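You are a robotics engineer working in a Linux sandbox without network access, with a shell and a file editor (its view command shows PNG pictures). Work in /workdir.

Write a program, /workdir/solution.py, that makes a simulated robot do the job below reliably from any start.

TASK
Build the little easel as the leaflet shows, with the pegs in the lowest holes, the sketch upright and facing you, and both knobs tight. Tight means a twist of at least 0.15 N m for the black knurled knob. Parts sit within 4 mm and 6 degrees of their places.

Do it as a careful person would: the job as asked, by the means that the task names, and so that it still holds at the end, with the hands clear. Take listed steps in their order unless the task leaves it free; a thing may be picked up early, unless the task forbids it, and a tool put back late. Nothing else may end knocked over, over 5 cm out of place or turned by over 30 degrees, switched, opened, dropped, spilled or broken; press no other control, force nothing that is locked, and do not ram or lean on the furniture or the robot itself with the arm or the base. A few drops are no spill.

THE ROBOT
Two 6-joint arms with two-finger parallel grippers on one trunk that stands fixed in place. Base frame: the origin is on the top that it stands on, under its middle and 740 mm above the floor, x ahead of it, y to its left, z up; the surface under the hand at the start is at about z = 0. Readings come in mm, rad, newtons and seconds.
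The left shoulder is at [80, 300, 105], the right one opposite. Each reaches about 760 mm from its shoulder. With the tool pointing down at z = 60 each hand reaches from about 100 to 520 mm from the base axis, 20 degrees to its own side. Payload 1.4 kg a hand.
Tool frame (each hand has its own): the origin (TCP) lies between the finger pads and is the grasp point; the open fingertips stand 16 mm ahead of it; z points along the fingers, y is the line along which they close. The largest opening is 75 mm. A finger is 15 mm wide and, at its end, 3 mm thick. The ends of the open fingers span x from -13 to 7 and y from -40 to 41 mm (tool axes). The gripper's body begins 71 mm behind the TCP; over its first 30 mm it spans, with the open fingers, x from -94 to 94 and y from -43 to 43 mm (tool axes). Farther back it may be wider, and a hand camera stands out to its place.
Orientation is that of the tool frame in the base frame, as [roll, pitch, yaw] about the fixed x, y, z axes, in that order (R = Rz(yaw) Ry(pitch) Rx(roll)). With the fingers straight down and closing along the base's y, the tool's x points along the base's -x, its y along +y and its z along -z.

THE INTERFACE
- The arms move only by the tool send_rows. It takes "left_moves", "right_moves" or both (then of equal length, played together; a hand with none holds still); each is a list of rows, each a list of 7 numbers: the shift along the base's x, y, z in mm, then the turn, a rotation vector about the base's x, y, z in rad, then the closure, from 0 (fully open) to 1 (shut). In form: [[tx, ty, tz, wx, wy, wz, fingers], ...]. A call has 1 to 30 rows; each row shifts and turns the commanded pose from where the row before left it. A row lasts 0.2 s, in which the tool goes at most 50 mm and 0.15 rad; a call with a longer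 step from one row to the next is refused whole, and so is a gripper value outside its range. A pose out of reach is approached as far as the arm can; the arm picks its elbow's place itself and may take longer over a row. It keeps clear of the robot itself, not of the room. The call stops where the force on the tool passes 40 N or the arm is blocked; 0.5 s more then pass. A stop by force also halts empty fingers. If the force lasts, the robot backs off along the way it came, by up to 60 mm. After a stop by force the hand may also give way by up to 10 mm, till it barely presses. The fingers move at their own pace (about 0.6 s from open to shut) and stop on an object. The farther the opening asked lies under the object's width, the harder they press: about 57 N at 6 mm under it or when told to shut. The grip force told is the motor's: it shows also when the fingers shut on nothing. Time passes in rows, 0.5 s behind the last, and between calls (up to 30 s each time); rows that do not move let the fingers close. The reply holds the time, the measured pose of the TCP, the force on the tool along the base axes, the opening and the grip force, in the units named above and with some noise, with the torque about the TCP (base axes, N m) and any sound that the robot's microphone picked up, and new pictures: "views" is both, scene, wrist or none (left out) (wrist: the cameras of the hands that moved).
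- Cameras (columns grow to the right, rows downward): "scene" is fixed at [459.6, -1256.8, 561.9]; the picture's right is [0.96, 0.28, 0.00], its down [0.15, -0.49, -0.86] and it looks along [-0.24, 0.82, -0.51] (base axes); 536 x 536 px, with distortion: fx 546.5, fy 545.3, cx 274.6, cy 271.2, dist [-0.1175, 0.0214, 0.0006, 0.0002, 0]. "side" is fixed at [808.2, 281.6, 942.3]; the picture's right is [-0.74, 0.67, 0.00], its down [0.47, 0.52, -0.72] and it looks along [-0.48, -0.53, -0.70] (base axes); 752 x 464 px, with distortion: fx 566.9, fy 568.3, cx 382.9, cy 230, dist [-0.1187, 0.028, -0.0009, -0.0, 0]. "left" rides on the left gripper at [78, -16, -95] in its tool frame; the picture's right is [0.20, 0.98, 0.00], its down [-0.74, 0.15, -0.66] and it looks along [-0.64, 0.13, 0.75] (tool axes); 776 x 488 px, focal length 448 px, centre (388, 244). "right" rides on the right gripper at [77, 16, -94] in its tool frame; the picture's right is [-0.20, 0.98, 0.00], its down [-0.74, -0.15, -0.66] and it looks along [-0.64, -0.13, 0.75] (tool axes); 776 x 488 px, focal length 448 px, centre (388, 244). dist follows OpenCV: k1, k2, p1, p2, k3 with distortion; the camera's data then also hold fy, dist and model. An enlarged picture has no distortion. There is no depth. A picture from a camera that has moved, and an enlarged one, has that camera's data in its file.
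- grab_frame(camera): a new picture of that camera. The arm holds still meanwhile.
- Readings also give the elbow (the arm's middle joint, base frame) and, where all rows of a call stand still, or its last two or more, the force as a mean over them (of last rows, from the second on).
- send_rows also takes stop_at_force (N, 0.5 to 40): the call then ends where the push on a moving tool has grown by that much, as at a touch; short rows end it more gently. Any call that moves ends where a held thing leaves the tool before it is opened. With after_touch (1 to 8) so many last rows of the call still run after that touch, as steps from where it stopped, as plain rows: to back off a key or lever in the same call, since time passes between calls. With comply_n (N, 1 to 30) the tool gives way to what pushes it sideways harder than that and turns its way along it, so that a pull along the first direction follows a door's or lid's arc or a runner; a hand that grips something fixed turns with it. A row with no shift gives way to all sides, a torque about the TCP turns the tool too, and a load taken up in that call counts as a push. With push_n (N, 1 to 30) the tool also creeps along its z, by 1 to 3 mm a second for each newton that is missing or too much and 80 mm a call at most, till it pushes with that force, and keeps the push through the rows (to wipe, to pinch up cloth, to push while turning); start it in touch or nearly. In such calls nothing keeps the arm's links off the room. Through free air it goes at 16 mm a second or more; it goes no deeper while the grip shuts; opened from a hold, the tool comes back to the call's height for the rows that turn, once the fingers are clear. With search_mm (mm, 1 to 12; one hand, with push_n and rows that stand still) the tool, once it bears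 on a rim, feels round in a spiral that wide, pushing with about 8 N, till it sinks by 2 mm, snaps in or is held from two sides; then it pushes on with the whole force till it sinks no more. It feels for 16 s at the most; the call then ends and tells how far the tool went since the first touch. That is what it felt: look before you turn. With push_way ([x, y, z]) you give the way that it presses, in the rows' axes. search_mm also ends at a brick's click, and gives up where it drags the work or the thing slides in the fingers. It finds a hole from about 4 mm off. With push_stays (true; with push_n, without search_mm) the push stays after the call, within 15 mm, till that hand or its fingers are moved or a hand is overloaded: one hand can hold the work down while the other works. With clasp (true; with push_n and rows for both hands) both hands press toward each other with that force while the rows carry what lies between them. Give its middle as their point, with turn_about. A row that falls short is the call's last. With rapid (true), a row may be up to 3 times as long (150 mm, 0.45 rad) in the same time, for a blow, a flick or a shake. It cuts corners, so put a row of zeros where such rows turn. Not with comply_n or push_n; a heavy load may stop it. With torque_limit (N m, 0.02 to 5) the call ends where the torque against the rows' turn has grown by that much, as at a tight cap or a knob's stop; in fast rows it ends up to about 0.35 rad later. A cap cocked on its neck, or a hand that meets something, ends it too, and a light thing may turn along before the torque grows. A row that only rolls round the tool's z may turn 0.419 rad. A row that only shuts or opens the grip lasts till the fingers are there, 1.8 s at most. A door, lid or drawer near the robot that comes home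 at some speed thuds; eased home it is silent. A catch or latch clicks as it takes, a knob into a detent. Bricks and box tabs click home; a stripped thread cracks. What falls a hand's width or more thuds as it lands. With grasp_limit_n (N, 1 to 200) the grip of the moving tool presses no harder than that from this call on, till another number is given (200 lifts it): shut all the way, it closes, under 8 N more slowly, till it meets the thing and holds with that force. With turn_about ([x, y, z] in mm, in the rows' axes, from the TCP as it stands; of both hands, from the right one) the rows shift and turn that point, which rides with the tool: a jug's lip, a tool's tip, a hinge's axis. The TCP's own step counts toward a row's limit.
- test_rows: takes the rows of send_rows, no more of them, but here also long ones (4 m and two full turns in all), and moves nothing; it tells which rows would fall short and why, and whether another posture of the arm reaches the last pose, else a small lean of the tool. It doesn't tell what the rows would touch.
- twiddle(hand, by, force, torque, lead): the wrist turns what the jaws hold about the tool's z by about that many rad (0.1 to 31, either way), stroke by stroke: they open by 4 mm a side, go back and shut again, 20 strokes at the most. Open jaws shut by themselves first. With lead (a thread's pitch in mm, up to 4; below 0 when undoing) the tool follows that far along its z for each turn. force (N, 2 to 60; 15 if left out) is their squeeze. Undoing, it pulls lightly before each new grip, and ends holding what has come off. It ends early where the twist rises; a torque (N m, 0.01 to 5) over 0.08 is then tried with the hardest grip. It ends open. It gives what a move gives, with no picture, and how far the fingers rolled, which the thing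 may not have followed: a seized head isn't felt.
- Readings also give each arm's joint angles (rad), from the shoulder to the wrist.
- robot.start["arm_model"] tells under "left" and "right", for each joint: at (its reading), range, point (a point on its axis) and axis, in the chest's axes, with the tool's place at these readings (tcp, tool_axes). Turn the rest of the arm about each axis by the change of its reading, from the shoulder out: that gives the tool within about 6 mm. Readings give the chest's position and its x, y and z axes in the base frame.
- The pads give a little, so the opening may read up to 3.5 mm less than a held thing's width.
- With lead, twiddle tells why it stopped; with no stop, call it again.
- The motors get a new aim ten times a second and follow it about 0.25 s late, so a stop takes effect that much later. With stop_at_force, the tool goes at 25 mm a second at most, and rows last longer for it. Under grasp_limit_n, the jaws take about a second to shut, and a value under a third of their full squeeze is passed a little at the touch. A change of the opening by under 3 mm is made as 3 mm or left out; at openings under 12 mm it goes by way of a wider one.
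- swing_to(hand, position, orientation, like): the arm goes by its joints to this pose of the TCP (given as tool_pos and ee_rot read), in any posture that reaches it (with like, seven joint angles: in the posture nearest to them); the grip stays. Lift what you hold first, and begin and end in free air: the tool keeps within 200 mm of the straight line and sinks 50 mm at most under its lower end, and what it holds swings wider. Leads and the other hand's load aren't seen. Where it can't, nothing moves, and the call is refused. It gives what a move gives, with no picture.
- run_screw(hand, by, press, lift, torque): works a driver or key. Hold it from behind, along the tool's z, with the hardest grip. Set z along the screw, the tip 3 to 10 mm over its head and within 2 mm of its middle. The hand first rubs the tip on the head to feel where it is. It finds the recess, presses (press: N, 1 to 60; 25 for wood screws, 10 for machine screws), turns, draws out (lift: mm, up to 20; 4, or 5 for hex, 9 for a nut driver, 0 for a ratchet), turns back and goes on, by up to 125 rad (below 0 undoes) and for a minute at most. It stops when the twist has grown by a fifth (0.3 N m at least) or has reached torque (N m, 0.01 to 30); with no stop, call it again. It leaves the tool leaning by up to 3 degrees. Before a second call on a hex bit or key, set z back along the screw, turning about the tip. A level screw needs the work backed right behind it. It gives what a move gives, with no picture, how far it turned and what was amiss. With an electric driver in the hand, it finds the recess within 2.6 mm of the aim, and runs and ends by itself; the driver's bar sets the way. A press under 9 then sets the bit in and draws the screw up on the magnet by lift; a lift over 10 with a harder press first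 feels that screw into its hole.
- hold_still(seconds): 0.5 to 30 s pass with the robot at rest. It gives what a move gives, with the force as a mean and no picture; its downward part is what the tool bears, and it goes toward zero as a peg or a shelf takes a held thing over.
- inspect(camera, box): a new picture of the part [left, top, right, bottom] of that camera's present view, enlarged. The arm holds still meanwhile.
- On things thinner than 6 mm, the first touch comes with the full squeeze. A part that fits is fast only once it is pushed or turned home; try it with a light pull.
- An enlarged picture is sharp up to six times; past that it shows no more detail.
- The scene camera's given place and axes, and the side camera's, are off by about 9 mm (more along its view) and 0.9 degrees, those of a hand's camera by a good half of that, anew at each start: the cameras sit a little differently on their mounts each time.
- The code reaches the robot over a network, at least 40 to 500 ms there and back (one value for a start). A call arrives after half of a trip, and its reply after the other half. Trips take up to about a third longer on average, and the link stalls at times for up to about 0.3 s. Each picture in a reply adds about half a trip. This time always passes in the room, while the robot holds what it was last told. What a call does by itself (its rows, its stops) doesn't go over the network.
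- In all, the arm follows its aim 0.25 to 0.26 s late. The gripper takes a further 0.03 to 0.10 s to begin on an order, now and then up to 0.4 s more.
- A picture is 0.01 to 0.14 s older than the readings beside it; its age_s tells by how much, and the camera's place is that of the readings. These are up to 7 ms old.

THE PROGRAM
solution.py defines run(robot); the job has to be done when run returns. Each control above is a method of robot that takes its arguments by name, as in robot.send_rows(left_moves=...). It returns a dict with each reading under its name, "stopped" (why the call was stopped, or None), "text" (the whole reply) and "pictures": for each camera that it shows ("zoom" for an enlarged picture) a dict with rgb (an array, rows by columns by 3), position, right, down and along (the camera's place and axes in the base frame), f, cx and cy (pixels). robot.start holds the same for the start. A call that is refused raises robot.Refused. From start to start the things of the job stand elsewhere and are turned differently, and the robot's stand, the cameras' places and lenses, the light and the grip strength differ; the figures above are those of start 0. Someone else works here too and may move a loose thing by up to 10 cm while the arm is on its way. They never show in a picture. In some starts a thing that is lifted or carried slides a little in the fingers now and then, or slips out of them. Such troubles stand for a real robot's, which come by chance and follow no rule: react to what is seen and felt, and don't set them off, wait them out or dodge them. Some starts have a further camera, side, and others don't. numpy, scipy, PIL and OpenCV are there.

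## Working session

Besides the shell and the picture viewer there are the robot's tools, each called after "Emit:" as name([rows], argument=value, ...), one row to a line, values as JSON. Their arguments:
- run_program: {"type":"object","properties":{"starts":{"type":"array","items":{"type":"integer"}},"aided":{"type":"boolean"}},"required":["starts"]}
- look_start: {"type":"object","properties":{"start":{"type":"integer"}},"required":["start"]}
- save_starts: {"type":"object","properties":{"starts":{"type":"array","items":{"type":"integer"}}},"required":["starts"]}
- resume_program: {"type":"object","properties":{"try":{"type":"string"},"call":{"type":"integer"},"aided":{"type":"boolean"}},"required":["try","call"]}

Start 0 reads:
time_s: 0.0
left_tool_pos: [399.9, 296.6, 117.3]
left_ee_rot: [-3.133, 0.009, -3.135]
left_force: [-0.1, 0.3, 0.5]
left_ft_torque: [-0.03, 0.02, -0.01]
left_gripper_width: 75.1
left_grasp_force: 0.2
left_joint angles: [0.003, 0.428, 0.0, 1.332, 1.372, 1.562, 0.01]
left_elbow: [190.0, 298.9, 345.0]
right_tool_pos: [399.6, -296.8, 130.7]
right_ee_rot: [3.134, 0.009, 3.135]
right_force: [-0.5, -0.6, -0.2]
right_ft_torque: [0.0, -0.03, 0.01]
right_gripper_width: 75.1
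right_grasp_force: 0.1
right_joint angles: [0.003, 0.433, 0.0, 1.272, 1.428, 1.564, 0.01]
right_elbow: [191.0, -299.1, 344.9]
chest position: [-0.0, -0.0, 104.9]
chest axes: [[1.0, 0.0, 0.0], [0.0, 1.0, 0.0], [0.0, 0.0, 1.0]]
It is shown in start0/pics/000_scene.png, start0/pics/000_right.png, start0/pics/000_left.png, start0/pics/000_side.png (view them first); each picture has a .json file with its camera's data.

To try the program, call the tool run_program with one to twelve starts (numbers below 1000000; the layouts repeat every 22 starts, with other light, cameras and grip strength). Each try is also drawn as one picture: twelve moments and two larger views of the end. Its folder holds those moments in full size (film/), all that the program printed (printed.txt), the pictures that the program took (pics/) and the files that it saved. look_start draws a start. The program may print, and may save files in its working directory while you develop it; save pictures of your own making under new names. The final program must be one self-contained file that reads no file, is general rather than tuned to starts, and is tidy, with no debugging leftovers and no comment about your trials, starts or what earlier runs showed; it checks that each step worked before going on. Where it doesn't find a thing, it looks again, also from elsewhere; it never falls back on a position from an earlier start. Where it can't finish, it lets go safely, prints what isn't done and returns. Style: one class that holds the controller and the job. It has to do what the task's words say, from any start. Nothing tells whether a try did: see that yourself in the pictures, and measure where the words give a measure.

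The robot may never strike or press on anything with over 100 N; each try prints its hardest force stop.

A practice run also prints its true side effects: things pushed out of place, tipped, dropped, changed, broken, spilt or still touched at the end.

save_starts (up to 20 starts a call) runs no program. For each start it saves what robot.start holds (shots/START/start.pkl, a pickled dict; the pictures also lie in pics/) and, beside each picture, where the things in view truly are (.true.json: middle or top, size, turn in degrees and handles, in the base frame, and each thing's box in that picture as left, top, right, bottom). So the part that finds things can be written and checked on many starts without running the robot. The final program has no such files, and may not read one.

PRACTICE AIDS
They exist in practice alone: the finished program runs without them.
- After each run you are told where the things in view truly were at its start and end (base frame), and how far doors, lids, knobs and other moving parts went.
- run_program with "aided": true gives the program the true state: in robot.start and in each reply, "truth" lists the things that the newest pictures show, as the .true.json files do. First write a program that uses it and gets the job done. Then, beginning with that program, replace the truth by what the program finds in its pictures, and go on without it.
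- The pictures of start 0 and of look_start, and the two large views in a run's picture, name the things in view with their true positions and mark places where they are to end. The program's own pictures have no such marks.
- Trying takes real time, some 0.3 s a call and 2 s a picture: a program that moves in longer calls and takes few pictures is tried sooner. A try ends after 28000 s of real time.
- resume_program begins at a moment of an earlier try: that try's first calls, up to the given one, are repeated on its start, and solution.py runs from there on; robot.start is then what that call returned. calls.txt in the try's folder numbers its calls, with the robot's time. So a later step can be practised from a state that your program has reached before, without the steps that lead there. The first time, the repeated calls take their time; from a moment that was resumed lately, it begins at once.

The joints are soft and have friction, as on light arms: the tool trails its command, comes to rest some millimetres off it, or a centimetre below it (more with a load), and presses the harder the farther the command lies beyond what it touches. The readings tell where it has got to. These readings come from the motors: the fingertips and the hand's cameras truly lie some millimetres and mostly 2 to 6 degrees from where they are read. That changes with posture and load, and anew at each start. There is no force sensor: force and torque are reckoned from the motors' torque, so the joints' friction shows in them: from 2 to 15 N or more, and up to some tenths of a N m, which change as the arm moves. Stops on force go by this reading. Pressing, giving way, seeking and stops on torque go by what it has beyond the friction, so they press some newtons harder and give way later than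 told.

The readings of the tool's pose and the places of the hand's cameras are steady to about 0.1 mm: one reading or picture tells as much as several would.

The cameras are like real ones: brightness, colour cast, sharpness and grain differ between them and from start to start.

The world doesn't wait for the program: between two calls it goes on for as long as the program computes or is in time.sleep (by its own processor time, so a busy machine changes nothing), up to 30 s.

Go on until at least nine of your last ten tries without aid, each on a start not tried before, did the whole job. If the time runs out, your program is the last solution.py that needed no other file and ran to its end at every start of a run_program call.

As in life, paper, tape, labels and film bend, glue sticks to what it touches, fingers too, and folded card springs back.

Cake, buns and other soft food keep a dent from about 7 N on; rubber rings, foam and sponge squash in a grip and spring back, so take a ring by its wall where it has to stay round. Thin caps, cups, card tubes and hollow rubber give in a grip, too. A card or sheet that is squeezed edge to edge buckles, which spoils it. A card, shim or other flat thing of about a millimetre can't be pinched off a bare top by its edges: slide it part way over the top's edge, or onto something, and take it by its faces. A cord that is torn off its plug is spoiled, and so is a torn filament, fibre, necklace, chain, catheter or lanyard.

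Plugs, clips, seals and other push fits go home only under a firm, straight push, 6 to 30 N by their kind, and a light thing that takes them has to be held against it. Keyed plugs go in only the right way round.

```bash
cd /workdir; ls -laR . | head -50; nproc; free -g; python3 -c "import cv2, numpy, scipy; print(cv2.__version__, numpy.__version__, scipy.__version__)"
```

```text
.:
total 16
drwxr-xr-x  4 agent agent 4096 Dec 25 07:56 .
drwxr-xr-x 22 root  root  4096 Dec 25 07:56 ..
drwxr-xr-x  2 agent agent 4096 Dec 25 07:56 pics
drwxr-xr-x  3 agent agent 4096 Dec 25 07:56 start0

./pics:
total 8
drwxr-xr-x 2 agent agent 4096 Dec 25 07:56 .
drwxr-xr-x 4 agent agent 4096 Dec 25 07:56 ..

./start0:
total 12
drwxr-xr-x 3 agent agent 4096 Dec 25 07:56 .
drwxr-xr-x 4 agent agent 4096 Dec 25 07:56 ..
drwxr-xr-x 2 agent agent 4096 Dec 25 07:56 pics

./start0/pics:
total 1972
drwxr-xr-x 2 agent agent   4096 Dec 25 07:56 .
drwxr-xr-x 3 agent agent   4096 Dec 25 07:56 ..
-rw-r--r-- 1 agent agent    196 Jan  1  1970 000_left.json
-rw-r--r-- 1 agent agent 517473 Jan  1  1970 000_left.png
-rw-r--r-- 1 agent agent    197 Jan  1  1970 000_right.json
-rw-r--r-- 1 agent agent 459948 Jan  1  1970 000_right.png
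-rw-r--r-- 1 agent agent    272 Jan  1  1970 000_scene.json
-rw-r--r-- 1 agent agent 449631 Jan  1  1970 000_scene.png
-rw-r--r-- 1 agent agent    270 Jan  1  1970 000_side.json
-rw-r--r-- 1 agent agent 560301 Jan  1  1970 000_side.png
2
               total        used        free      shared  buff/cache   available
Mem:               3           0           3           0           0           3
Swap:              0           0           0
4.12.0 2.3.5 1.16.1
```

View /workdir/start0/pics/000_scene.png

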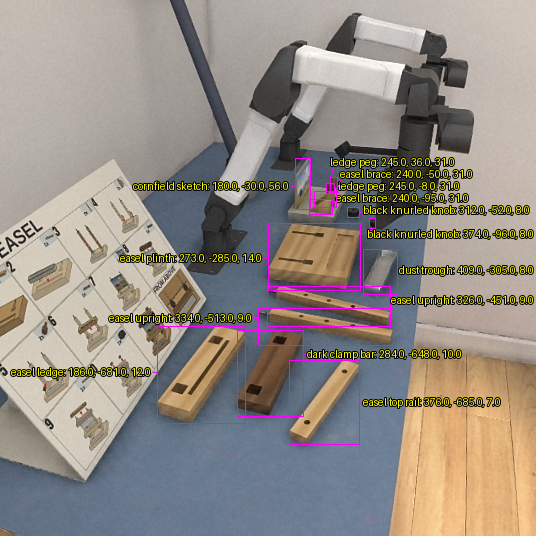

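View /workdir/start0/pics/000_right.png

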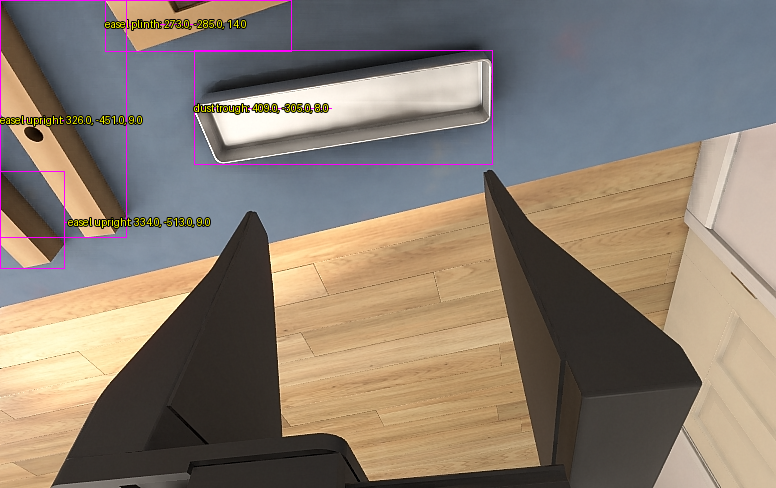

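View /workdir/start0/pics/000_left.png

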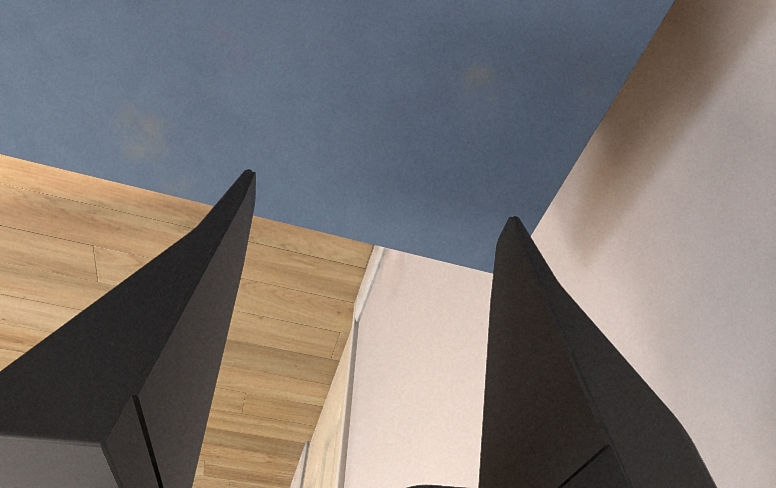

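View /workdir/start0/pics/000_side.png

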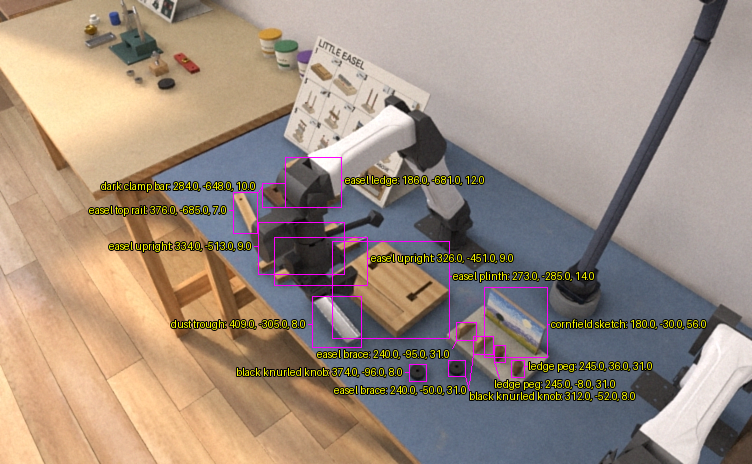

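Emit:
save_starts(starts=[0,1,2,3,4,5,6,7,8,9,10,11,12,13,14,15,16,17,18,19])

```text
shots/0: start.pkl, pics/000_scene.true.json, pics/000_right.true.json, pics/000_left.true.json, pics/000_side.true.json
shots/1: start.pkl, pics/000_scene.true.json, pics/000_right.true.json, pics/000_left.true.json, pics/000_side.true.json
shots/2: start.pkl, pics/000_scene.true.json, pics/000_right.true.json, pics/000_left.true.json, pics/000_side.true.json
shots/3: start.pkl, pics/000_scene.true.json, pics/000_right.true.json, pics/000_left.true.json, pics/000_side.true.json
shots/4: start.pkl, pics/000_scene.true.json, pics/000_right.true.json, pics/000_left.true.json, pics/000_side.true.json
shots/5: start.pkl, pics/000_scene.true.json, pics/000_right.true.json, pics/000_left.true.json, pics/000_side.true.json
shots/6: start.pkl, pics/000_scene.true.json, pics/000_right.true.json, pics/000_left.true.json, pics/000_side.true.json
shots/7: start.pkl, pics/000_scene.true.json, pics/000_right.true.json, pics/000_left.true.json, pics/000_side.true.json
shots/8: start.pkl, pics/000_scene.true.json, pics/000_right.true.json, pics/000_left.true.json, pics/000_side.true.json
shots/9: start.pkl, pics/000_scene.true.json, pics/000_right.true.json, pics/000_left.true.json, pics/000_side.true.json
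shots/10: start.pkl, pics/000_scene.true.json, pics/000_right.true.json, pics/000_left.true.json, pics/000_side.true.json
shots/11: start.pkl, pics/000_scene.true.json, pics/000_right.true.json, pics/000_left.true.json, pics/000_side.true.json
shots/12: start.pkl, pics/000_scene.true.json, pics/000_right.true.json, pics/000_left.true.json, pics/000_side.true.json
shots/13: start.pkl, pics/000_scene.true.json, pics/000_right.true.json, pics/000_left.true.json, pics/000_side.true.json
shots/14: start.pkl, pics/000_scene.true.json, pics/000_right.true.json, pics/000_left.true.json, pics/000_side.true.json
shots/15: start.pkl, pics/000_scene.true.json, pics/000_right.true.json, pics/000_left.true.json, pics/000_side.true.json
shots/16: start.pkl, pics/000_scene.true.json, pics/000_right.true.json, pics/000_left.true.json, pics/000_side.true.json
shots/17: start.pkl, pics/000_scene.true.json, pics/000_right.true.json, pics/000_left.true.json, pics/000_side.true.json
shots/18: start.pkl, pics/000_scene.true.json, pics/000_right.true.json, pics/000_left.true.json, pics/000_side.true.json
shots/19: start.pkl, pics/000_scene.true.json, pics/000_right.true.json, pics/000_left.true.json, pics/000_side.true.json
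```

```bash
cd /workdir; cat start0/pics/*.json; ls -R shots | head -40; cat shots/0/pics/*scene.true.json
```

```text
{"position": [321.6, 280.5, 212.6], "right": [-0.2107, 0.9775, -0.0091], "down": [0.7303, 0.1635, 0.6633], "along": [0.6498, 0.1331, -0.7484], "f": 448.3, "cx": 388.0, "cy": 244.0, "age_s": 0.053}{"position": [321.7, -281.8, 224.7], "right": [0.2078, 0.9781, 0.0109], "down": [0.7319, -0.1629, 0.6616], "along": [0.6489, -0.1295, -0.7498], "f": 448.3, "cx": 388.0, "cy": 244.0, "age_s": 0.033}{"position": [459.6, -1256.8, 561.9], "right": [0.9592, 0.2826, 0.0], "down": [0.1452, -0.493, -0.8578], "along": [-0.2424, 0.8229, -0.514], "f": 546.5, "cx": 274.6, "cy": 271.2, "fy": 545.3, "dist": [-0.1175, 0.0214, 0.0006, 0.0002, 0], "model": "radial", "age_s": 0.036}{"position": [808.2, 281.6, 942.3], "right": [-0.7387, 0.6741, 0.0], "down": [0.4712, 0.5163, -0.7152], "along": [-0.4821, -0.5283, -0.699], "f": 566.9, "cx": 382.9, "cy": 230.0, "fy": 568.3, "dist": [-0.1187, 0.028, -0.0009, -0.0, 0], "model": "radial", "age_s": 0.052}shots:
0
1
10
11
12
13
14
15
16
17
18
19
2
3
4
5
6
7
8
9

shots/0:
pics
start.pkl

shots/0/pics:
000_left.json
000_left.png
000_left.true.json
000_right.json
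000_right.png
000_right.true.json
000_scene.json
000_scene.png
000_scene.true.json
000_side.json
000_side.png
000_side.true.json

{"time_s": 0.0, "things": [{"name": "easel plinth", "centre": [273.0, -285.0, 14.0], "size": [200.0, 153.0, 28.0], "yaw": 92.0, "tilt": 0, "foot_top_z": [0.0, 28.0], "box": [268, 223, 360, 290]}, {"name": "easel upright", "centre": [326.0, -451.0, 9.0], "size": [18.0, 18.0, 234.0], "yaw": 82.0, "tilt": 90, "foot_top_z": [0.0, 18.0], "box": [267, 286, 390, 326]}, {"name": "easel brace", "centre": [240.0, -95.0, 31.0], "size": [8.0, 50.0, 46.0], "yaw": 90.0, "tilt": 0, "foot_top_z": [8.0, 54.0], "box": [309, 199, 332, 214]}, {"name": "ledge peg", "centre": [245.0, -8.0, 31.0], "size": [18.0, 18.0, 55.0], "yaw": 90.0, "tilt": 0, "foot_top_z": [3.0, 58.0], "box": [326, 183, 334, 193]}, {"name": "easel upright", "centre": [334.0, -513.0, 9.0], "size": [18.0, 18.0, 234.0], "yaw": 88.0, "tilt": 90, "foot_top_z": [0.0, 18.0], "box": [258, 308, 393, 345]}, {"name": "easel brace", "centre": [240.0, -50.0, 31.0], "size": [8.0, 50.0, 46.0], "yaw": 90.0, "tilt": 0, "foot_top_z": [8.0, 54.0], "box": [314, 191, 336, 207]}, {"name": "ledge peg", "centre": [245.0, 36.0, 31.0], "size": [18.0, 18.0, 55.0], "yaw": 90.0, "tilt": 0, "foot_top_z": [3.0, 58.0], "box": [330, 177, 337, 192]}, {"name": "dust trough", "centre": [409.0, -305.0, 8.0], "size": [150.0, 34.0, 16.0], "yaw": 84.0, "tilt": 0, "foot_top_z": [0.0, 16.0], "box": [363, 249, 397, 294]}, {"name": "easel ledge", "centre": [186.0, -681.0, 12.0], "size": [190.0, 51.0, 24.0], "yaw": 86.0, "tilt": 0, "foot_top_z": [0.0, 24.0], "box": [157, 326, 245, 423]}, {"name": "cornfield sketch", "centre": [180.0, -30.0, 56.0], "size": [130.0, 6.0, 100.0], "yaw": 90.0, "tilt": 0, "foot_top_z": [6.0, 106.0], "box": [295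, 158, 310, 209]}, {"name": "dark clamp bar", "centre": [284.0, -648.0, 10.0], "size": [170.0, 48.0, 20.0], "yaw": 88.0, "tilt": 0, "foot_top_z": [0.0, 20.0], "box": [237, 330, 303, 416]}, {"name": "easel top rail", "centre": [376.0, -685.0, 7.0], "size": [170.0, 26.0, 14.0], "yaw": 75.0, "tilt": 0, "foot_top_z": [0.0, 14.0], "box": [289, 360, 359, 444]}, {"name": "black knurled knob", "centre": [374.0, -96.0, 8.0], "size": [30.0, 30.0, 16.0], "yaw": 114.0, "tilt": 0, "foot_top_z": [0.0, 16.0], "box": [369, 218, 375, 228]}, {"name": "black knurled knob", "centre": [312.0, -52.0, 8.0], "size": [30.0, 30.0, 16.0], "yaw": 95.0, "tilt": 0, "foot_top_z": [0.0, 16.0], "box": [347, 207, 359, 217]}]}
```

Emit:
save_starts(starts=[20,21,22,23,24,25,26,27,28,29,30,31,32,33,34,35,36,37,38,39])

```text
shots/20: start.pkl, pics/000_scene.true.json, pics/000_right.true.json, pics/000_left.true.json, pics/000_side.true.json
shots/21: start.pkl, pics/000_scene.true.json, pics/000_right.true.json, pics/000_left.true.json, pics/000_side.true.json
shots/22: start.pkl, pics/000_scene.true.json, pics/000_right.true.json, pics/000_left.true.json, pics/000_side.true.json
shots/23: start.pkl, pics/000_scene.true.json, pics/000_right.true.json, pics/000_left.true.json, pics/000_side.true.json
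shots/24: start.pkl, pics/000_scene.true.json, pics/000_right.true.json, pics/000_left.true.json, pics/000_side.true.json
shots/25: start.pkl, pics/000_scene.true.json, pics/000_right.true.json, pics/000_left.true.json, pics/000_side.true.json
shots/26: start.pkl, pics/000_scene.true.json, pics/000_right.true.json, pics/000_left.true.json, pics/000_side.true.json
shots/27: start.pkl, pics/000_scene.true.json, pics/000_right.true.json, pics/000_left.true.json, pics/000_side.true.json
shots/28: start.pkl, pics/000_scene.true.json, pics/000_right.true.json, pics/000_left.true.json, pics/000_side.true.json
shots/29: start.pkl, pics/000_scene.true.json, pics/000_right.true.json, pics/000_left.true.json, pics/000_side.true.json
shots/30: start.pkl, pics/000_scene.true.json, pics/000_right.true.json, pics/000_left.true.json, pics/000_side.true.json
shots/31: start.pkl, pics/000_scene.true.json, pics/000_right.true.json, pics/000_left.true.json, pics/000_side.true.json
shots/32: start.pkl, pics/000_scene.true.json, pics/000_right.true.json, pics/000_left.true.json, pics/000_side.true.json
shots/33: start.pkl, pics/000_scene.true.json, pics/000_right.true.json, pics/000_left.true.json, pics/000_side.true.json
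shots/34: start.pkl, pics/000_scene.true.json, pics/000_right.true.json, pics/000_left.true.json, pics/000_side.true.json
shots/35: start.pkl, pics/000_scene.true.json, pics/000_right.true.json, pics/000_left.true.json, pics/000_side.true.json
shots/36: start.pkl, pics/000_scene.true.json, pics/000_right.true.json, pics/000_left.true.json, pics/000_side.true.json
shots/37: start.pkl, pics/000_scene.true.json, pics/000_right.true.json, pics/000_left.true.json, pics/000_side.true.json
shots/38: start.pkl, pics/000_scene.true.json, pics/000_right.true.json, pics/000_left.true.json, pics/000_side.true.json
shots/39: start.pkl, pics/000_scene.true.json, pics/000_right.true.json, pics/000_left.true.json, pics/000_side.true.json
```

```bash
cd /workdir; cat > dump.py <<'E'
import pickle, json, glob, numpy as np
s=pickle.load(open('shots/0/start.pkl','rb'))
for k,v in s.items():
    if k=='pictures':
        for n,p in v.items(): print(n,{a:(b if a!='rgb' else b.shape) for a,b in p.items()})
    else: print(k,v)
E
python3 dump.py
cat > mont.py <<'E'
import cv2,sys,numpy as np
def mont(files,cols,out,scale=1.0):
    ims=[cv2.imread(f) for f in files]
    h=max(i.shape[0] for i in ims); w=max(i.shape[1] for i in ims)
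    rows=(len(ims)+cols-1)//cols
    M=np.zeros((rows*h,cols*w,3),np.uint8)
    for k,i in enumerate(ims):
        M[k//cols*h:k//cols*h+i.shape[0],k%cols*w:k%cols*w+i.shape[1]]=i
        cv2.putText(M,files[k][-28:],(k%cols*w+5,k//cols*h+18),0,0.55,(0,0,255),2)
    if scale!=1: M=cv2.resize(M,None,fx=scale,fy=scale,interpolation=cv2.INTER_AREA)
    cv2.imwrite(out,M)
if __name__=='__main__':
    mont(sys.argv[4:],int(sys.argv[2]),sys.argv[1],float(sys.argv[3]))
E
python3 mont.py m.png 4 0.9 $(for i in 1 2 3 4 5 6 7 8 9 10 11 12; do echo shots/$i/pics/000_scene.png; done)
```

```text
stopped None
text time_s: 0.0
left_tool_pos: [399.9, 296.6, 117.3]
left_ee_rot: [-3.133, 0.009, -3.135]
left_force: [-0.1, 0.3, 0.5]
left_ft_torque: [-0.03, 0.02, -0.01]
left_gripper_width: 75.1
left_grasp_force: 0.2
left_joint angles: [0.003, 0.428, 0.0, 1.332, 1.372, 1.562, 0.01]
left_elbow: [190.0, 298.9, 345.0]
right_tool_pos: [399.6, -296.8, 130.7]
right_ee_rot: [3.134, 0.009, 3.135]
right_force: [-0.5, -0.6, -0.2]
right_ft_torque: [0.0, -0.03, 0.01]
right_gripper_width: 75.1
right_grasp_force: 0.1
right_joint angles: [0.003, 0.433, 0.0, 1.272, 1.428, 1.564, 0.01]
right_elbow: [191.0, -299.1, 344.9]
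chest position: [-0.0, -0.0, 104.9]
chest axes: [[1.0, 0.0, 0.0], [0.0, 1.0, 0.0], [0.0, 0.0, 1.0]]
time_s 0.0
left_tool_pos [399.9, 296.6, 117.3]
left_ee_rot [-3.133, 0.009, -3.135]
left_force [-0.1, 0.3, 0.5]
left_ft_torque [-0.03, 0.02, -0.01]
left_gripper_width 75.1
left_grasp_force 0.2
left_joint angles [0.003, 0.428, 0.0, 1.332, 1.372, 1.562, 0.01]
left_elbow [190.0, 298.9, 345.0]
right_tool_pos [399.6, -296.8, 130.7]
right_ee_rot [3.134, 0.009, 3.135]
right_force [-0.5, -0.6, -0.2]
right_ft_torque [0.0, -0.03, 0.01]
right_gripper_width 75.1
right_grasp_force 0.1
right_joint angles [0.003, 0.433, 0.0, 1.272, 1.428, 1.564, 0.01]
right_elbow [191.0, -299.1, 344.9]
chest position [-0.0, -0.0, 104.9]
chest axes [[1.0, 0.0, 0.0], [0.0, 1.0, 0.0], [0.0, 0.0, 1.0]]
scene {'position': array([  459.6, -1256.8,   561.9]), 'right': array([0.9592, 0.2826, 0.    ]), 'down': array([ 0.1452, -0.493 , -0.8578]), 'along': array([-0.2424,  0.8229, -0.514 ]), 'f': 546.5, 'cx': 274.6, 'cy': 271.2, 'fy': 545.3, 'dist': array([-0.1175,  0.0214,  0.0006,  0.0002,  0.    ]), 'model': 'radial', 'age_s': 0.036, 'rgb': (536, 536, 3)}
right {'position': array([ 321.7, -281.8,  224.7]), 'right': array([0.2078, 0.9781, 0.0109]), 'down': array([ 0.7319, -0.1629,  0.6616]), 'along': array([ 0.6489, -0.1295, -0.7498]), 'f': 448.3, 'cx': 388.0, 'cy': 244.0, 'age_s': 0.033, 'rgb': (488, 776, 3)}
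left {'position': array([321.6, 280.5, 212.6]), 'right': array([-0.2107,  0.9775, -0.0091]), 'down': array([0.7303, 0.1635, 0.6633]), 'along': array([ 0.6498,  0.1331, -0.7484]), 'f': 448.3, 'cx': 388.0, 'cy': 244.0, 'age_s': 0.053, 'rgb': (488, 776, 3)}
side {'position': array([808.2, 281.6, 942.3]), 'right': array([-0.7387,  0.6741,  0.    ]), 'down': array([ 0.4712,  0.5163, -0.7152]), 'along': array([-0.4821, -0.5283, -0.699 ]), 'f': 566.9, 'cx': 382.9, 'cy': 230.0, 'fy': 568.3, 'dist': array([-0.1187,  0.028 , -0.0009, -0.    ,  0.    ]), 'model': 'radial', 'age_s': 0.052, 'rgb': (464, 752, 3)}
arm_model {'left': {'at': [0.00419, 0.4283, 0.0, 1.33134, 1.37235, 1.5619, 0.01117], 'range': [[-2.58309, 3.01942], [-1.53589, 2.05949], [0.0, 0.0], [0.03491, 3.05433], [-1.53589, 1.53589], [0.03491, 3.10669], [-2.05949, 2.05949]], 'point': [[60.0, 300.0, -40.9], [80.0, 299.9, 0.0], [80.0, 299.9, 0.0], [189.6, 299.4, 240.2], [441.6, 298.4, 253.1], [481.8, 298.2, 179.5], [442.6, 298.1, 143.8]], 'axis': [[0.0, 0.0, -1.0], [0.0042, 1.0, 0.0], [0.0, 0.0, 0.0], [0.0042, 1.0, 0.0], [0.0042, 1.0, 0.0], [0.9999, -0.0042, 0.0096], [-0.0095, 0.009, 0.9999]], 'slides': [False, False, False, False, False, False, False], 'tcp': [399.9, 296.6, 12.4], 'tool_axes': [[-0.9999, -0.007, -0.0095], [-0.0069, 0.9999, -0.009], [0.0095, -0.009, -0.9999]]}, 'right': {'at': [0.00419, 0.43319, 0.0, 1.27182, 1.4282, 1.56329, 0.01047], 'range': [[-2.58309, 3.01942], [-1.53589, 2.05949], [0.0, 0.0], [0.03491, 3.05433], [-1.53589, 1.53589], [0.03491, 3.10669], [-2.05949, 2.05949]], 'point': [[60.0, -300.0, -40.9], [80.0, -299.9, 0.0], [80.0, -299.9, 0.0], [190.8, -299.4, 239.6], [441.7, -298.3, 266.3], [481.8, -298.2, 192.6], [442.6, -298.1, 157.0]], 'axis': [[0.0, 0.0, 1.0], [-0.0043, 1.0, 0.0], [0.0, 0.0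, 0.0], [-0.0043, 1.0, 0.0], [-0.0043, 1.0, 0.0], [-1.0, -0.0043, -0.0082], [0.0081, 0.0075, -0.9999]], 'slides': [False, False, False, False, False, False, False], 'tcp': [399.6, -296.8, 25.6], 'tool_axes': [[-1.0, 0.0063, -0.0081], [0.0062, 1.0, 0.0076], [0.0081, 0.0075, -0.9999]]}}
```

View /workdir/m.png

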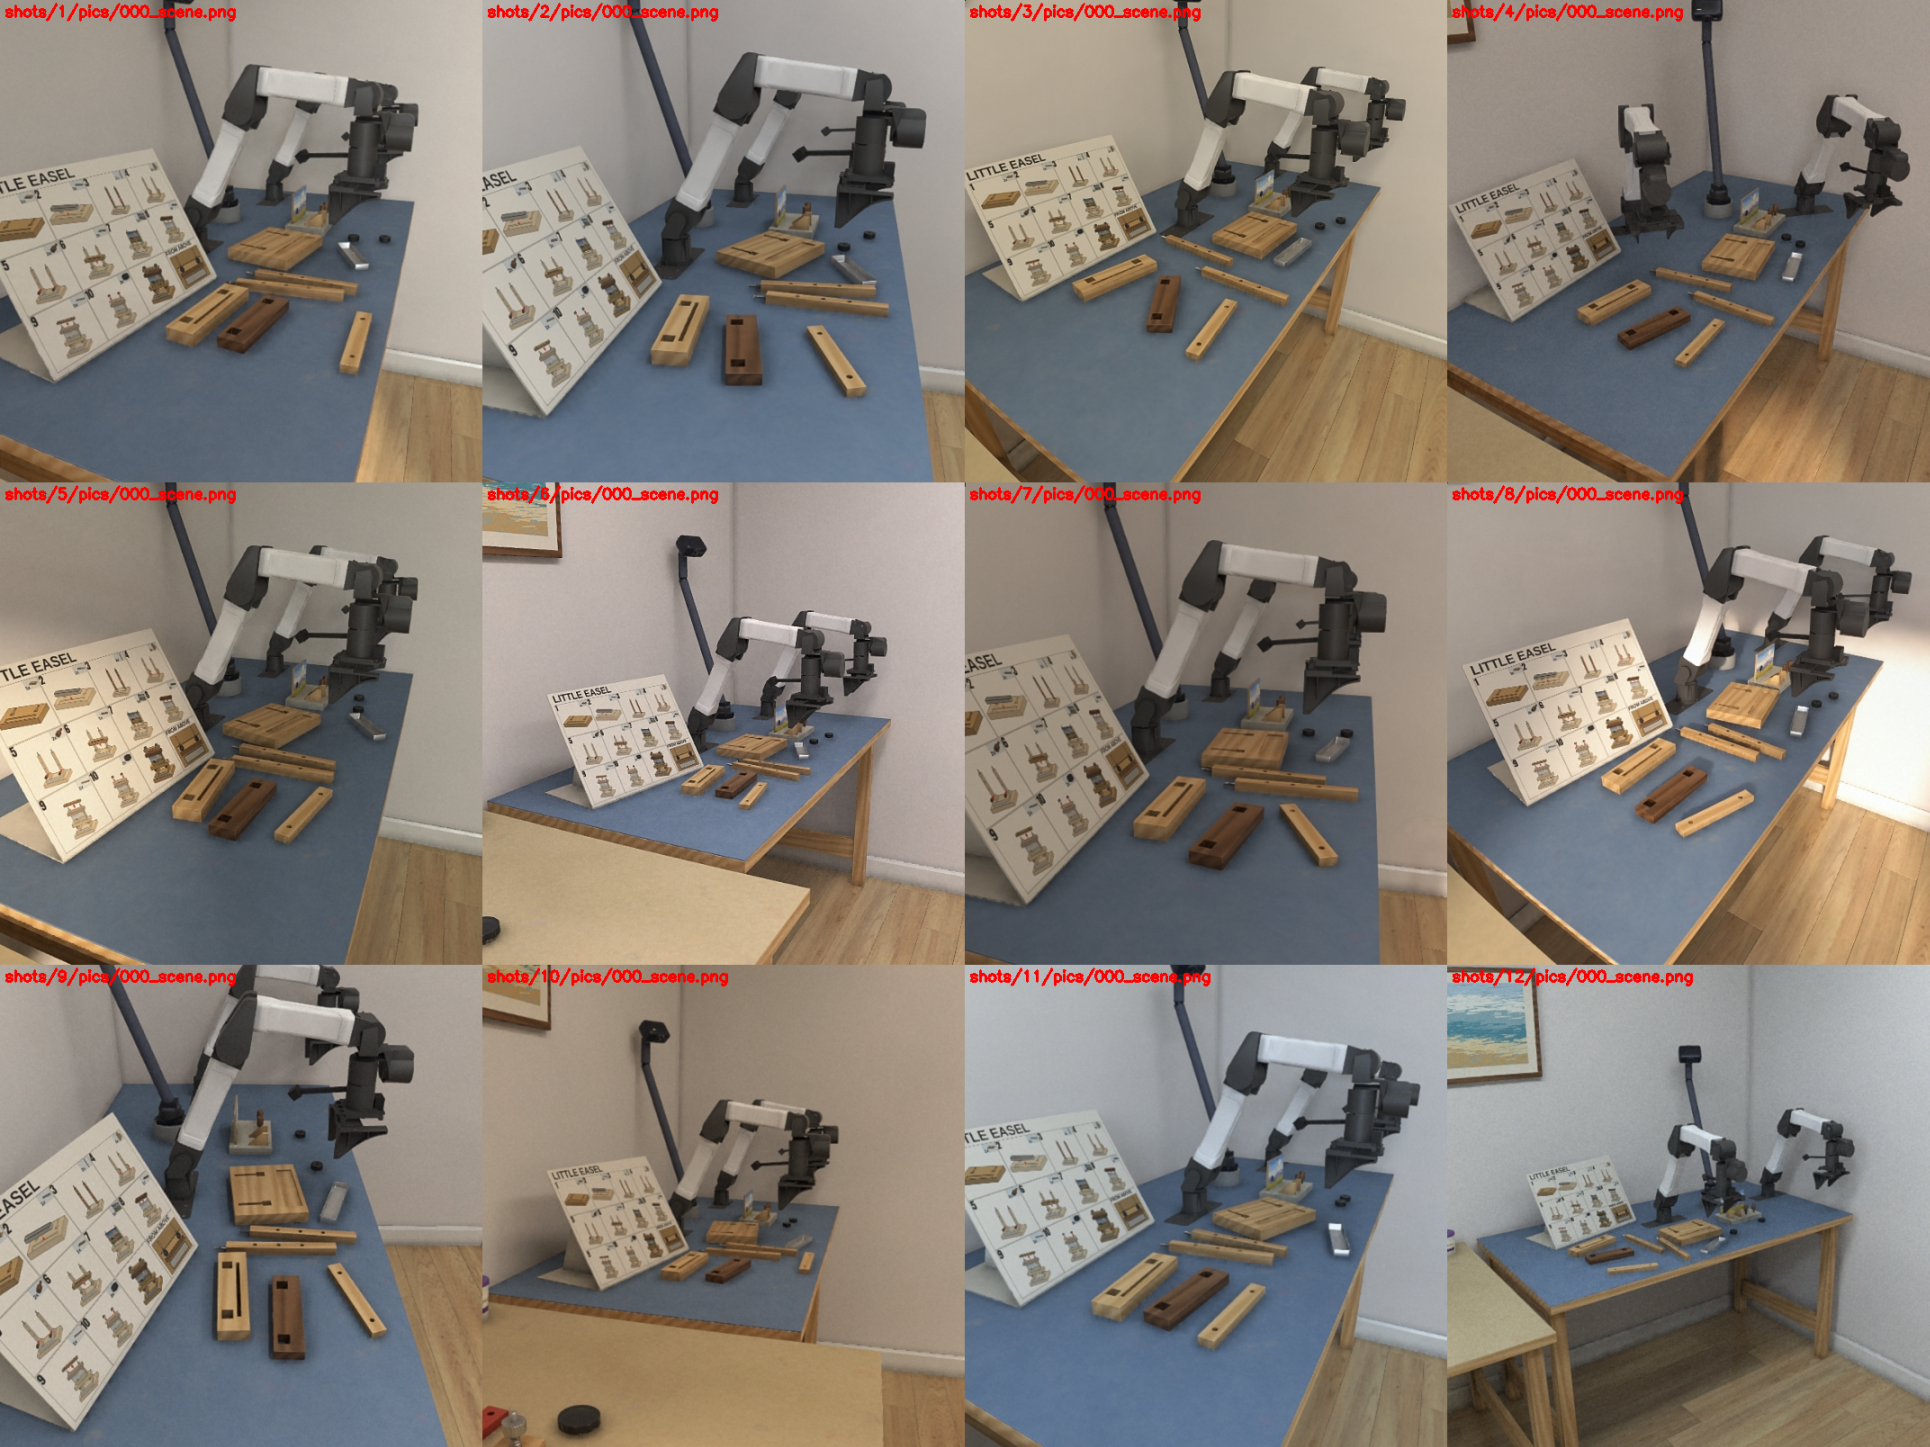

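```bash
cd /workdir; cat > lay.py <<'E'
import json,glob,numpy as np,collections,pickle
D=collections.defaultdict(list)
for s in range(40):
    seen={}
    for f in glob.glob(f'shots/{s}/pics/*.true.json'):
        for t in json.load(open(f))['things']:
            seen[(t['name'],tuple(t['centre']))]=t
    st=pickle.load(open(f'shots/{s}/start.pkl','rb'))
    if s<23: print(s,list(st['pictures']),len(seen),st['right_tool_pos'],st['left_tool_pos'],st['chest position'],st['arm_model']['right']['point'][0])
    for k in sorted(seen): D[k[0]].append((s,seen[k]['centre'],seen[k]['yaw'],seen[k]['size'],seen[k]['tilt']))
for n in D:
    print(n,set(tuple(d[3]) for d in D[n]),set(d[4] for d in D[n]))
    print('  '+' | '.join(f"{d[0]}:{d[1][0]:.0f},{d[1][1]:.0f},{d[1][2]:.0f}@{d[2]:.0f}" for d in D[n] if d[0]<24))
E
python3 lay.py
cat > solution.py <<'E'
import cv2, numpy as np
def run(robot):
    def z(cam,box,name):
        r=robot.inspect(camera=cam,box=box)
        cv2.imwrite(name+'.png',r['pictures']['zoom']['rgb'][:,:,::-1])
    z('scene',[0,150,200,390],'all')
    for i,(x,y) in enumerate([(15,185),(85,165),(30,235),(95,215),(45,285),(105,260)]):
        z('scene',[x,y,x+95,y+80],'z%d'%i)
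E
```

```text
0 ['scene', 'right', 'left', 'side'] 14 [399.6, -296.8, 130.7] [399.9, 296.6, 117.3] [-0.0, -0.0, 104.9] [60.0, -300.0, -40.9]
1 ['scene', 'right', 'left', 'side'] 14 [399.4, -296.7, 130.9] [399.5, 296.1, 130.4] [0.1, 0.1, 104.9] [60.0, -300.0, -40.9]
2 ['scene', 'right', 'left', 'side'] 14 [399.7, -296.5, 130.9] [399.7, 296.6, 122.1] [0.0, 0.0, 105.1] [60.0, -300.0, -40.9]
3 ['scene', 'right', 'left', 'side'] 14 [399.5, -296.6, 130.6] [399.3, 296.3, 135.4] [0.0, 0.0, 105.3] [60.0, -300.0, -40.9]
4 ['scene', 'right', 'left', 'side'] 15 [398.7, -303.5, 130.4] [399.7, 296.6, 130.1] [-0.6, -0.6, 105.0] [60.0, -300.0, -40.9]
5 ['scene', 'right', 'left', 'side'] 14 [399.4, -296.5, 130.9] [399.5, 296.4, 130.3] [-0.1, 0.0, 104.9] [60.0, -300.0, -40.9]
6 ['scene', 'right', 'left', 'side'] 14 [399.9, -297.0, 130.5] [399.9, 296.7, 130.2] [0.0, 0.1, 104.9] [60.0, -300.0, -40.9]
7 ['scene', 'right', 'left', 'side'] 14 [399.3, -296.8, 130.5] [399.5, 296.3, 130.2] [-0.1, -0.1, 105.0] [60.0, -300.0, -40.9]
8 ['scene', 'right', 'left', 'side'] 14 [398.9, -297.3, 131.8] [399.5, 295.8, 132.3] [0.0, 0.2, 105.1] [60.0, -300.0, -40.9]
9 ['scene', 'right', 'left', 'side'] 14 [399.7, -296.7, 130.6] [399.7, 296.9, 131.7] [0.1, 0.1, 105.1] [60.0, -300.0, -40.9]
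10 ['scene', 'right', 'left', 'side'] 14 [399.6, -296.7, 130.9] [399.6, 296.9, 130.3] [-0.1, 0.0, 104.9] [60.0, -300.0, -40.9]
11 ['scene', 'right', 'left', 'side'] 14 [399.7, -297.1, 130.5] [399.9, 296.1, 118.9] [-0.0, 0.1, 104.8] [60.0, -300.0, -40.9]
12 ['scene', 'right', 'left', 'side'] 14 [399.4, -296.9, 130.7] [399.4, 296.0, 130.1] [-0.2, -0.0, 104.9] [60.0, -300.0, -40.9]
13 ['scene', 'right', 'left', 'side'] 14 [399.6, -297.3, 130.7] [399.8, 296.7, 129.9] [-0.0, 0.1, 104.7] [60.0, -300.0, -40.9]
14 ['scene', 'right', 'left', 'side'] 14 [399.7, -296.5, 130.6] [399.4, 296.5, 130.1] [0.1, 0.2, 105.0] [60.0, -300.0, -40.9]
15 ['scene', 'right', 'left', 'side'] 14 [399.6, -297.0, 130.6] [399.8, 296.5, 130.1] [0.0, 0.1, 104.8] [60.0, -300.0, -40.9]
16 ['scene', 'right', 'left', 'side'] 14 [399.8, -296.7, 130.8] [399.6, 296.2, 130.1] [-0.1, 0.1, 104.9] [60.0, -300.0, -40.9]
17 ['scene', 'right', 'left', 'side'] 14 [399.0, -296.5, 130.4] [399.2, 297.2, 130.1] [-0.2, -0.1, 105.1] [60.0, -300.0, -40.9]
18 ['scene', 'right', 'left', 'side'] 14 [399.9, -296.6, 131.2] [399.6, 296.5, 132.0] [-0.2, -0.0, 104.9] [60.0, -300.0, -40.9]
19 ['scene', 'right', 'left', 'side'] 14 [399.4, -296.5, 130.9] [399.4, 296.2, 130.0] [0.0, 0.0, 105.2] [60.0, -300.0, -40.9]
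20 ['scene', 'right', 'left', 'side'] 14 [399.5, -297.1, 130.8] [399.7, 295.7, 130.7] [-0.0, -0.0, 105.1] [60.0, -300.0, -40.9]
21 ['scene', 'right', 'left', 'side'] 14 [399.3, -296.7, 130.8] [400.0, 296.6, 117.8] [0.0, -0.0, 105.0] [60.0, -300.0, -40.9]
22 ['scene', 'right', 'left', 'side'] 14 [399.7, -296.8, 130.5] [399.7, 296.8, 117.5] [-0.1, -0.1, 105.0] [60.0, -300.0, -40.9]
black knurled knob {(30.0, 30.0, 16.0)} {0}
  0:312,-52,8@95 | 0:374,-96,8@114 | 1:407,-79,8@62 | 1:485,-59,8@120 | 2:407,-125,8@112 | 2:464,-11,8@80 | 3:405,-119,8@118 | 3:447,-43,8@101 | 4:262,137,8@175 | 4:318,157,8@139 | 5:403,61,8@85 | 5:418,-46,8@89 | 6:381,-63,8@74 | 6:401,42,8@105 | 7:387,-82,8@62 | 7:476,-61,8@125 | 8:399,-127,8@70 | 8:424,-44,8@53 | 9:356,-9,8@114 | 9:384,-185,8@109 | 10:382,-37,8@75 | 10:394,44,8@122 | 11:387,-78,8@100 | 11:390,-27,8@84 | 12:321,12,8@85 | 12:357,-173,8@106 | 13:332,-4,8@65 | 13:388,-94,8@90 | 14:371,-56,8@84 | 14:446,-69,8@68 | 15:377,-75,8@64 | 15:451,41,8@75 | 16:214,-190,8@81 | 16:341,-20,8@119 | 17:313,-105,8@73 | 17:417,-126,8@129 | 18:314,-159,8@90 | 18:379,-56,8@70 | 19:340,-86,8@69 | 19:355,8,8@55 | 20:336,-122,8@95 | 20:373,-193,8@89 | 21:357,-109,8@79 | 21:404,-219,8@101 | 22:312,-52,8@95 | 22:374,-96,8@114 | 23:407,-79,8@62 | 23:485,-59,8@120
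cornfield sketch {(130.0, 6.0, 100.0)} {0}
  0:180,-30,56@90 | 1:230,20,56@90 | 2:230,20,56@90 | 3:180,-30,56@90 | 4:113,70,56@135 | 5:230,20,56@90 | 6:230,20,56@90 | 7:230,20,56@90 | 8:180,-30,56@90 | 9:180,-30,56@90 | 10:230,20,56@90 | 11:180,-30,56@90 | 12:180,-30,56@90 | 13:180,-30,56@90 | 14:230,20,56@90 | 15:230,20,56@90 | 16:130,-30,56@90 | 17:180,-30,56@90 | 18:180,-30,56@90 | 19:180,-30,56@90 | 20:180,-30,56@90 | 21:180,-30,56@90 | 22:180,-30,56@90 | 23:230,20,56@90
dark clamp bar {(170.0, 48.0, 20.0)} {0}
  0:284,-648,10@88 | 1:329,-591,10@83 | 2:290,-632,10@105 | 3:257,-654,10@121 | 4:624,-344,10@116 | 5:320,-619,10@87 | 6:342,-578,10@93 | 7:334,-638,10@83 | 8:293,-680,10@87 | 9:286,-677,10@89 | 10:319,-631,10@78 | 11:269,-686,10@85 | 12:271,-677,10@83 | 13:259,-678,10@105 | 14:327,-608,10@86 | 15:335,-600,10@92 | 16:215,-647,10@88 | 17:271,-621,10@99 | 18:272,-648,10@99 | 19:285,-667,10@84 | 20:280,-655,10@100 | 21:274,-689,10@102 | 22:284,-648,10@88 | 23:329,-591,10@83
dust trough {(150.0, 34.0, 16.0)} {0}
  0:409,-305,8@84 | 1:426,-212,8@116 | 2:433,-274,8@117 | 3:397,-308,8@84 | 4:442,74,8@145 | 5:456,-161,8@123 | 6:380,-188,8@116 | 7:452,-198,8@77 | 8:394,-251,8@104 | 9:408,-341,8@71 | 10:453,-280,8@76 | 11:431,-336,8@107 | 12:420,-326,8@114 | 13:423,-323,8@73 | 14:429,-227,8@76 | 15:472,-169,8@93 | 16:387,-267,8@92 | 17:437,-314,8@88 | 18:422,-257,8@84 | 19:417,-226,8@82 | 20:400,-310,8@85 | 21:410,-384,8@69 | 22:409,-305,8@84 | 23:426,-212,8@116
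easel brace {(8.0, 50.0, 46.0)} {0}
  0:240,-95,31@90 | 0:240,-50,31@90 | 1:290,-45,31@90 | 1:290,0,31@90 | 2:290,-45,31@90 | 2:290,0,31@90 | 3:240,-95,31@90 | 3:240,-50,31@90 | 4:169,98,31@135 | 4:201,66,31@135 | 5:290,-45,31@90 | 5:290,0,31@90 | 6:290,-45,31@90 | 6:290,0,31@90 | 7:290,-45,31@90 | 7:290,0,31@90 | 8:240,-95,31@90 | 8:240,-50,31@90 | 9:240,-95,31@90 | 9:240,-50,31@90 | 10:290,-45,31@90 | 10:290,0,31@90 | 11:240,-95,31@90 | 11:240,-50,31@90 | 12:240,-95,31@90 | 12:240,-50,31@90 | 13:240,-95,31@90 | 13:240,-50,31@90 | 14:290,-45,31@90 | 14:290,0,31@90 | 15:290,-45,31@90 | 15:290,0,31@90 | 16:190,-95,31@90 | 16:190,-50,31@90 | 17:240,-95,31@90 | 17:240,-50,31@90 | 18:240,-95,31@90 | 18:240,-50,31@90 | 19:240,-95,31@90 | 19:240,-50,31@90 | 20:240,-95,31@90 | 20:240,-50,31@90 | 21:240,-95,31@90 | 21:240,-50,31@90 | 22:240,-95,31@90 | 22:240,-50,31@90 | 23:290,-45,31@90 | 23:290,0,31@90
easel ledge {(190.0, 51.0, 24.0)} {0}
  0:186,-681,12@86 | 1:245,-591,12@85 | 2:187,-601,12@98 | 3:104,-640,12@76 | 4:498,-417,12@123 | 5:230,-586,12@96 | 6:246,-584,12@97 | 7:226,-577,12@90 | 8:175,-643,12@89 | 9:195,-631,12@93 | 10:205,-635,12@84 | 11:174,-692,12@95 | 12:152,-683,12@104 | 13:158,-662,12@86 | 14:212,-607,12@87 | 15:254,-588,12@89 | 16:113,-632,12@113 | 17:171,-663,12@90 | 18:156,-675,12@69 | 19:205,-675,12@90 | 20:175,-629,12@84 | 21:150,-676,12@68 | 22:186,-681,12@86 | 23:245,-591,12@85
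easel plinth {(200.0, 153.0, 28.0)} {0}
  0:273,-285,14@92 | 1:247,-231,14@80 | 2:255,-225,14@66 | 3:271,-272,14@86 | 4:349,-46,14@142 | 5:241,-248,14@73 | 6:232,-235,14@87 | 7:277,-263,14@93 | 8:228,-253,14@100 | 9:257,-316,14@96 | 10:239,-239,14@99 | 11:247,-290,14@69 | 12:264,-317,14@91 | 13:266,-313,14@95 | 14:235,-226,14@112 | 15:279,-232,14@97 | 16:216,-325,14@90 | 17:262,-284,14@82 | 18:261,-319,14@92 | 19:231,-253,14@94 | 20:234,-304,14@72 | 21:227,-298,14@78 | 22:273,-285,14@92 | 23:247,-231,14@80
easel top rail {(170.0, 26.0, 14.0)} {0}
  0:376,-685,7@75 | 1:497,-587,7@91 | 2:420,-623,7@115 | 3:380,-665,7@97 | 4:698,-258,7@135 | 5:419,-596,7@80 | 6:413,-627,7@98 | 7:438,-600,7@117 | 8:394,-677,7@70 | 9:404,-635,7@108 | 10:500,-489,7@91 | 11:351,-694,7@87 | 12:416,-668,7@69 | 13:372,-691,7@89 | 14:471,-591,7@73 | 15:439,-618,7@87 | 16:372,-562,7@88 | 17:440,-594,7@88 | 18:421,-631,7@78 | 19:409,-607,7@103 | 20:375,-669,7@84 | 21:387,-660,7@89 | 22:376,-685,7@75 | 23:497,-587,7@91
easel upright {(18.0, 18.0, 234.0)} {90}
  0:326,-451,9@82 | 0:334,-513,9@88 | 1:331,-449,9@95 | 1:350,-399,9@88 | 2:362,-390,9@98 | 2:383,-450,9@90 | 3:173,-431,9@84 | 3:349,-513,9@88 | 4:432,-216,9@141 | 4:586,-159,9@131 | 5:313,-405,9@86 | 5:320,-460,9@89 | 6:350,-436,9@83 | 6:362,-385,9@89 | 7:334,-399,9@89 | 7:392,-449,9@93 | 8:260,-470,9@90 | 8:308,-421,9@87 | 9:271,-505,9@90 | 9:316,-461,9@85 | 10:307,-467,9@93 | 10:347,-399,9@85 | 11:226,-515,9@99 | 11:236,-453,9@89 | 12:237,-519,9@98 | 12:344,-458,9@84 | 13:234,-521,9@96 | 13:307,-462,9@94 | 14:315,-455,9@85 | 14:321,-399,9@87 | 15:317,-455,9@94 | 15:346,-377,9@87 | 16:220,-460,9@93 | 16:221,-505,9@90 | 17:286,-499,9@91 | 17:312,-431,9@85 | 18:225,-522,9@86 | 18:294,-459,9@95 | 19:256,-423,9@96 | 19:318,-481,9@89 | 20:271,-505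,9@90 | 20:342,-466,9@88 | 21:231,-456,9@84 | 21:239,-518,9@93 | 22:326,-451,9@82 | 22:334,-513,9@88 | 23:331,-449,9@95 | 23:350,-399,9@88
ledge peg {(18.0, 18.0, 55.0)} {0}
  0:245,-8,31@90 | 0:245,36,31@90 | 1:295,42,31@90 | 1:295,86,31@90 | 2:295,42,31@90 | 2:295,86,31@90 | 3:245,-8,31@90 | 3:245,36,31@90 | 4:112,163,31@135 | 4:143,132,31@135 | 5:295,42,31@90 | 5:295,86,31@90 | 6:295,42,31@90 | 6:295,86,31@90 | 7:295,42,31@90 | 7:295,86,31@90 | 8:245,-8,31@90 | 8:245,36,31@90 | 9:245,-8,31@90 | 9:245,36,31@90 | 10:295,42,31@90 | 10:295,86,31@90 | 11:245,-8,31@90 | 11:245,36,31@90 | 12:245,-8,31@90 | 12:245,36,31@90 | 13:245,-8,31@90 | 13:245,36,31@90 | 14:295,42,31@90 | 14:295,86,31@90 | 15:295,42,31@90 | 15:295,86,31@90 | 16:195,-8,31@90 | 16:195,36,31@90 | 17:245,-8,31@90 | 17:245,36,31@90 | 18:245,-8,31@90 | 18:245,36,31@90 | 19:245,-8,31@90 | 19:245,36,31@90 | 20:245,-8,31@90 | 20:245,36,31@90 | 21:245,-8,31@90 | 21:245,36,31@90 | 22:245,-8,31@90 | 22:245,36,31@90 | 23:295,42,31@90 | 23:295,86,31@90
easel leaflet {(420.0, 193.0, 265.0)} {0}
  4:295,-582,133@135
```

Emit:
run_program(starts=[8])

```text
start 8: the program ran to its end; ended at 2 s after 7 calls; force stops 0; side effects: none; picture: runs/003_start8/film.png
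truly, at the start (base frame, mm): easel plinth middle [228.0, -253.0, 14.0], turned 100.0 degrees; easel upright middle [308.0, -421.0, 9.0], turned 87.0 degrees; easel brace middle [240.0, -95.0, 31.0], turned 90.0 degrees; ledge peg middle [245.0, -8.0, 31.0], turned 90.0 degrees; easel upright middle [260.0, -470.0, 9.0], turned 90.0 degrees; easel brace middle [240.0, -50.0, 31.0], turned 90.0 degrees; ledge peg middle [245.0, 36.0, 31.0], turned 90.0 degrees; dust trough middle [394.0, -251.0, 8.0], turned 104.0 degrees; easel ledge middle [175.0, -643.0, 12.0], turned 89.0 degrees; cornfield sketch middle [180.0, -30.0, 56.0], turned 90.0 degrees; dark clamp bar middle [293.0, -680.0, 10.0], turned 87.0 degrees; easel top rail middle [394.0, -677.0, 7.0], turned 70.0 degrees; black knurled knob middle [399.0, -127.0, 8.0], turned 70.0 degrees; black knurled knob middle [424.0, -44.0, 8.0], turned 53.0 degrees
truly, at the end (base frame, mm): easel plinth middle [228.0, -253.0, 14.0], turned 100.0 degrees; easel upright middle [308.0, -421.0, 9.0], turned 87.0 degrees; easel brace middle [240.0, -95.0, 31.0], turned 90.0 degrees; ledge peg middle [245.0, -8.0, 31.0], turned 90.0 degrees; easel upright middle [260.0, -470.0, 9.0], turned 90.0 degrees; easel brace middle [240.0, -50.0, 31.0], turned 90.0 degrees; ledge peg middle [245.0, 36.0, 31.0], turned 90.0 degrees; dust trough middle [394.0, -251.0, 8.0], turned 104.0 degrees; easel ledge middle [175.0, -643.0, 12.0], turned 89.0 degrees; cornfield sketch middle [180.0, -30.0, 56.0], turned 90.0 degrees; dark clamp bar middle [293.0, -680.0, 10.0], turned 87.0 degrees; easel top rail middle [394.0, -677.0, 7.0], turned 70.0 degrees; black knurled knob middle [399.0, -127.0, 8.0], turned 70.0 degrees; black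 knurled knob middle [424.0, -44.0, 8.0], turned 53.0 degrees
```

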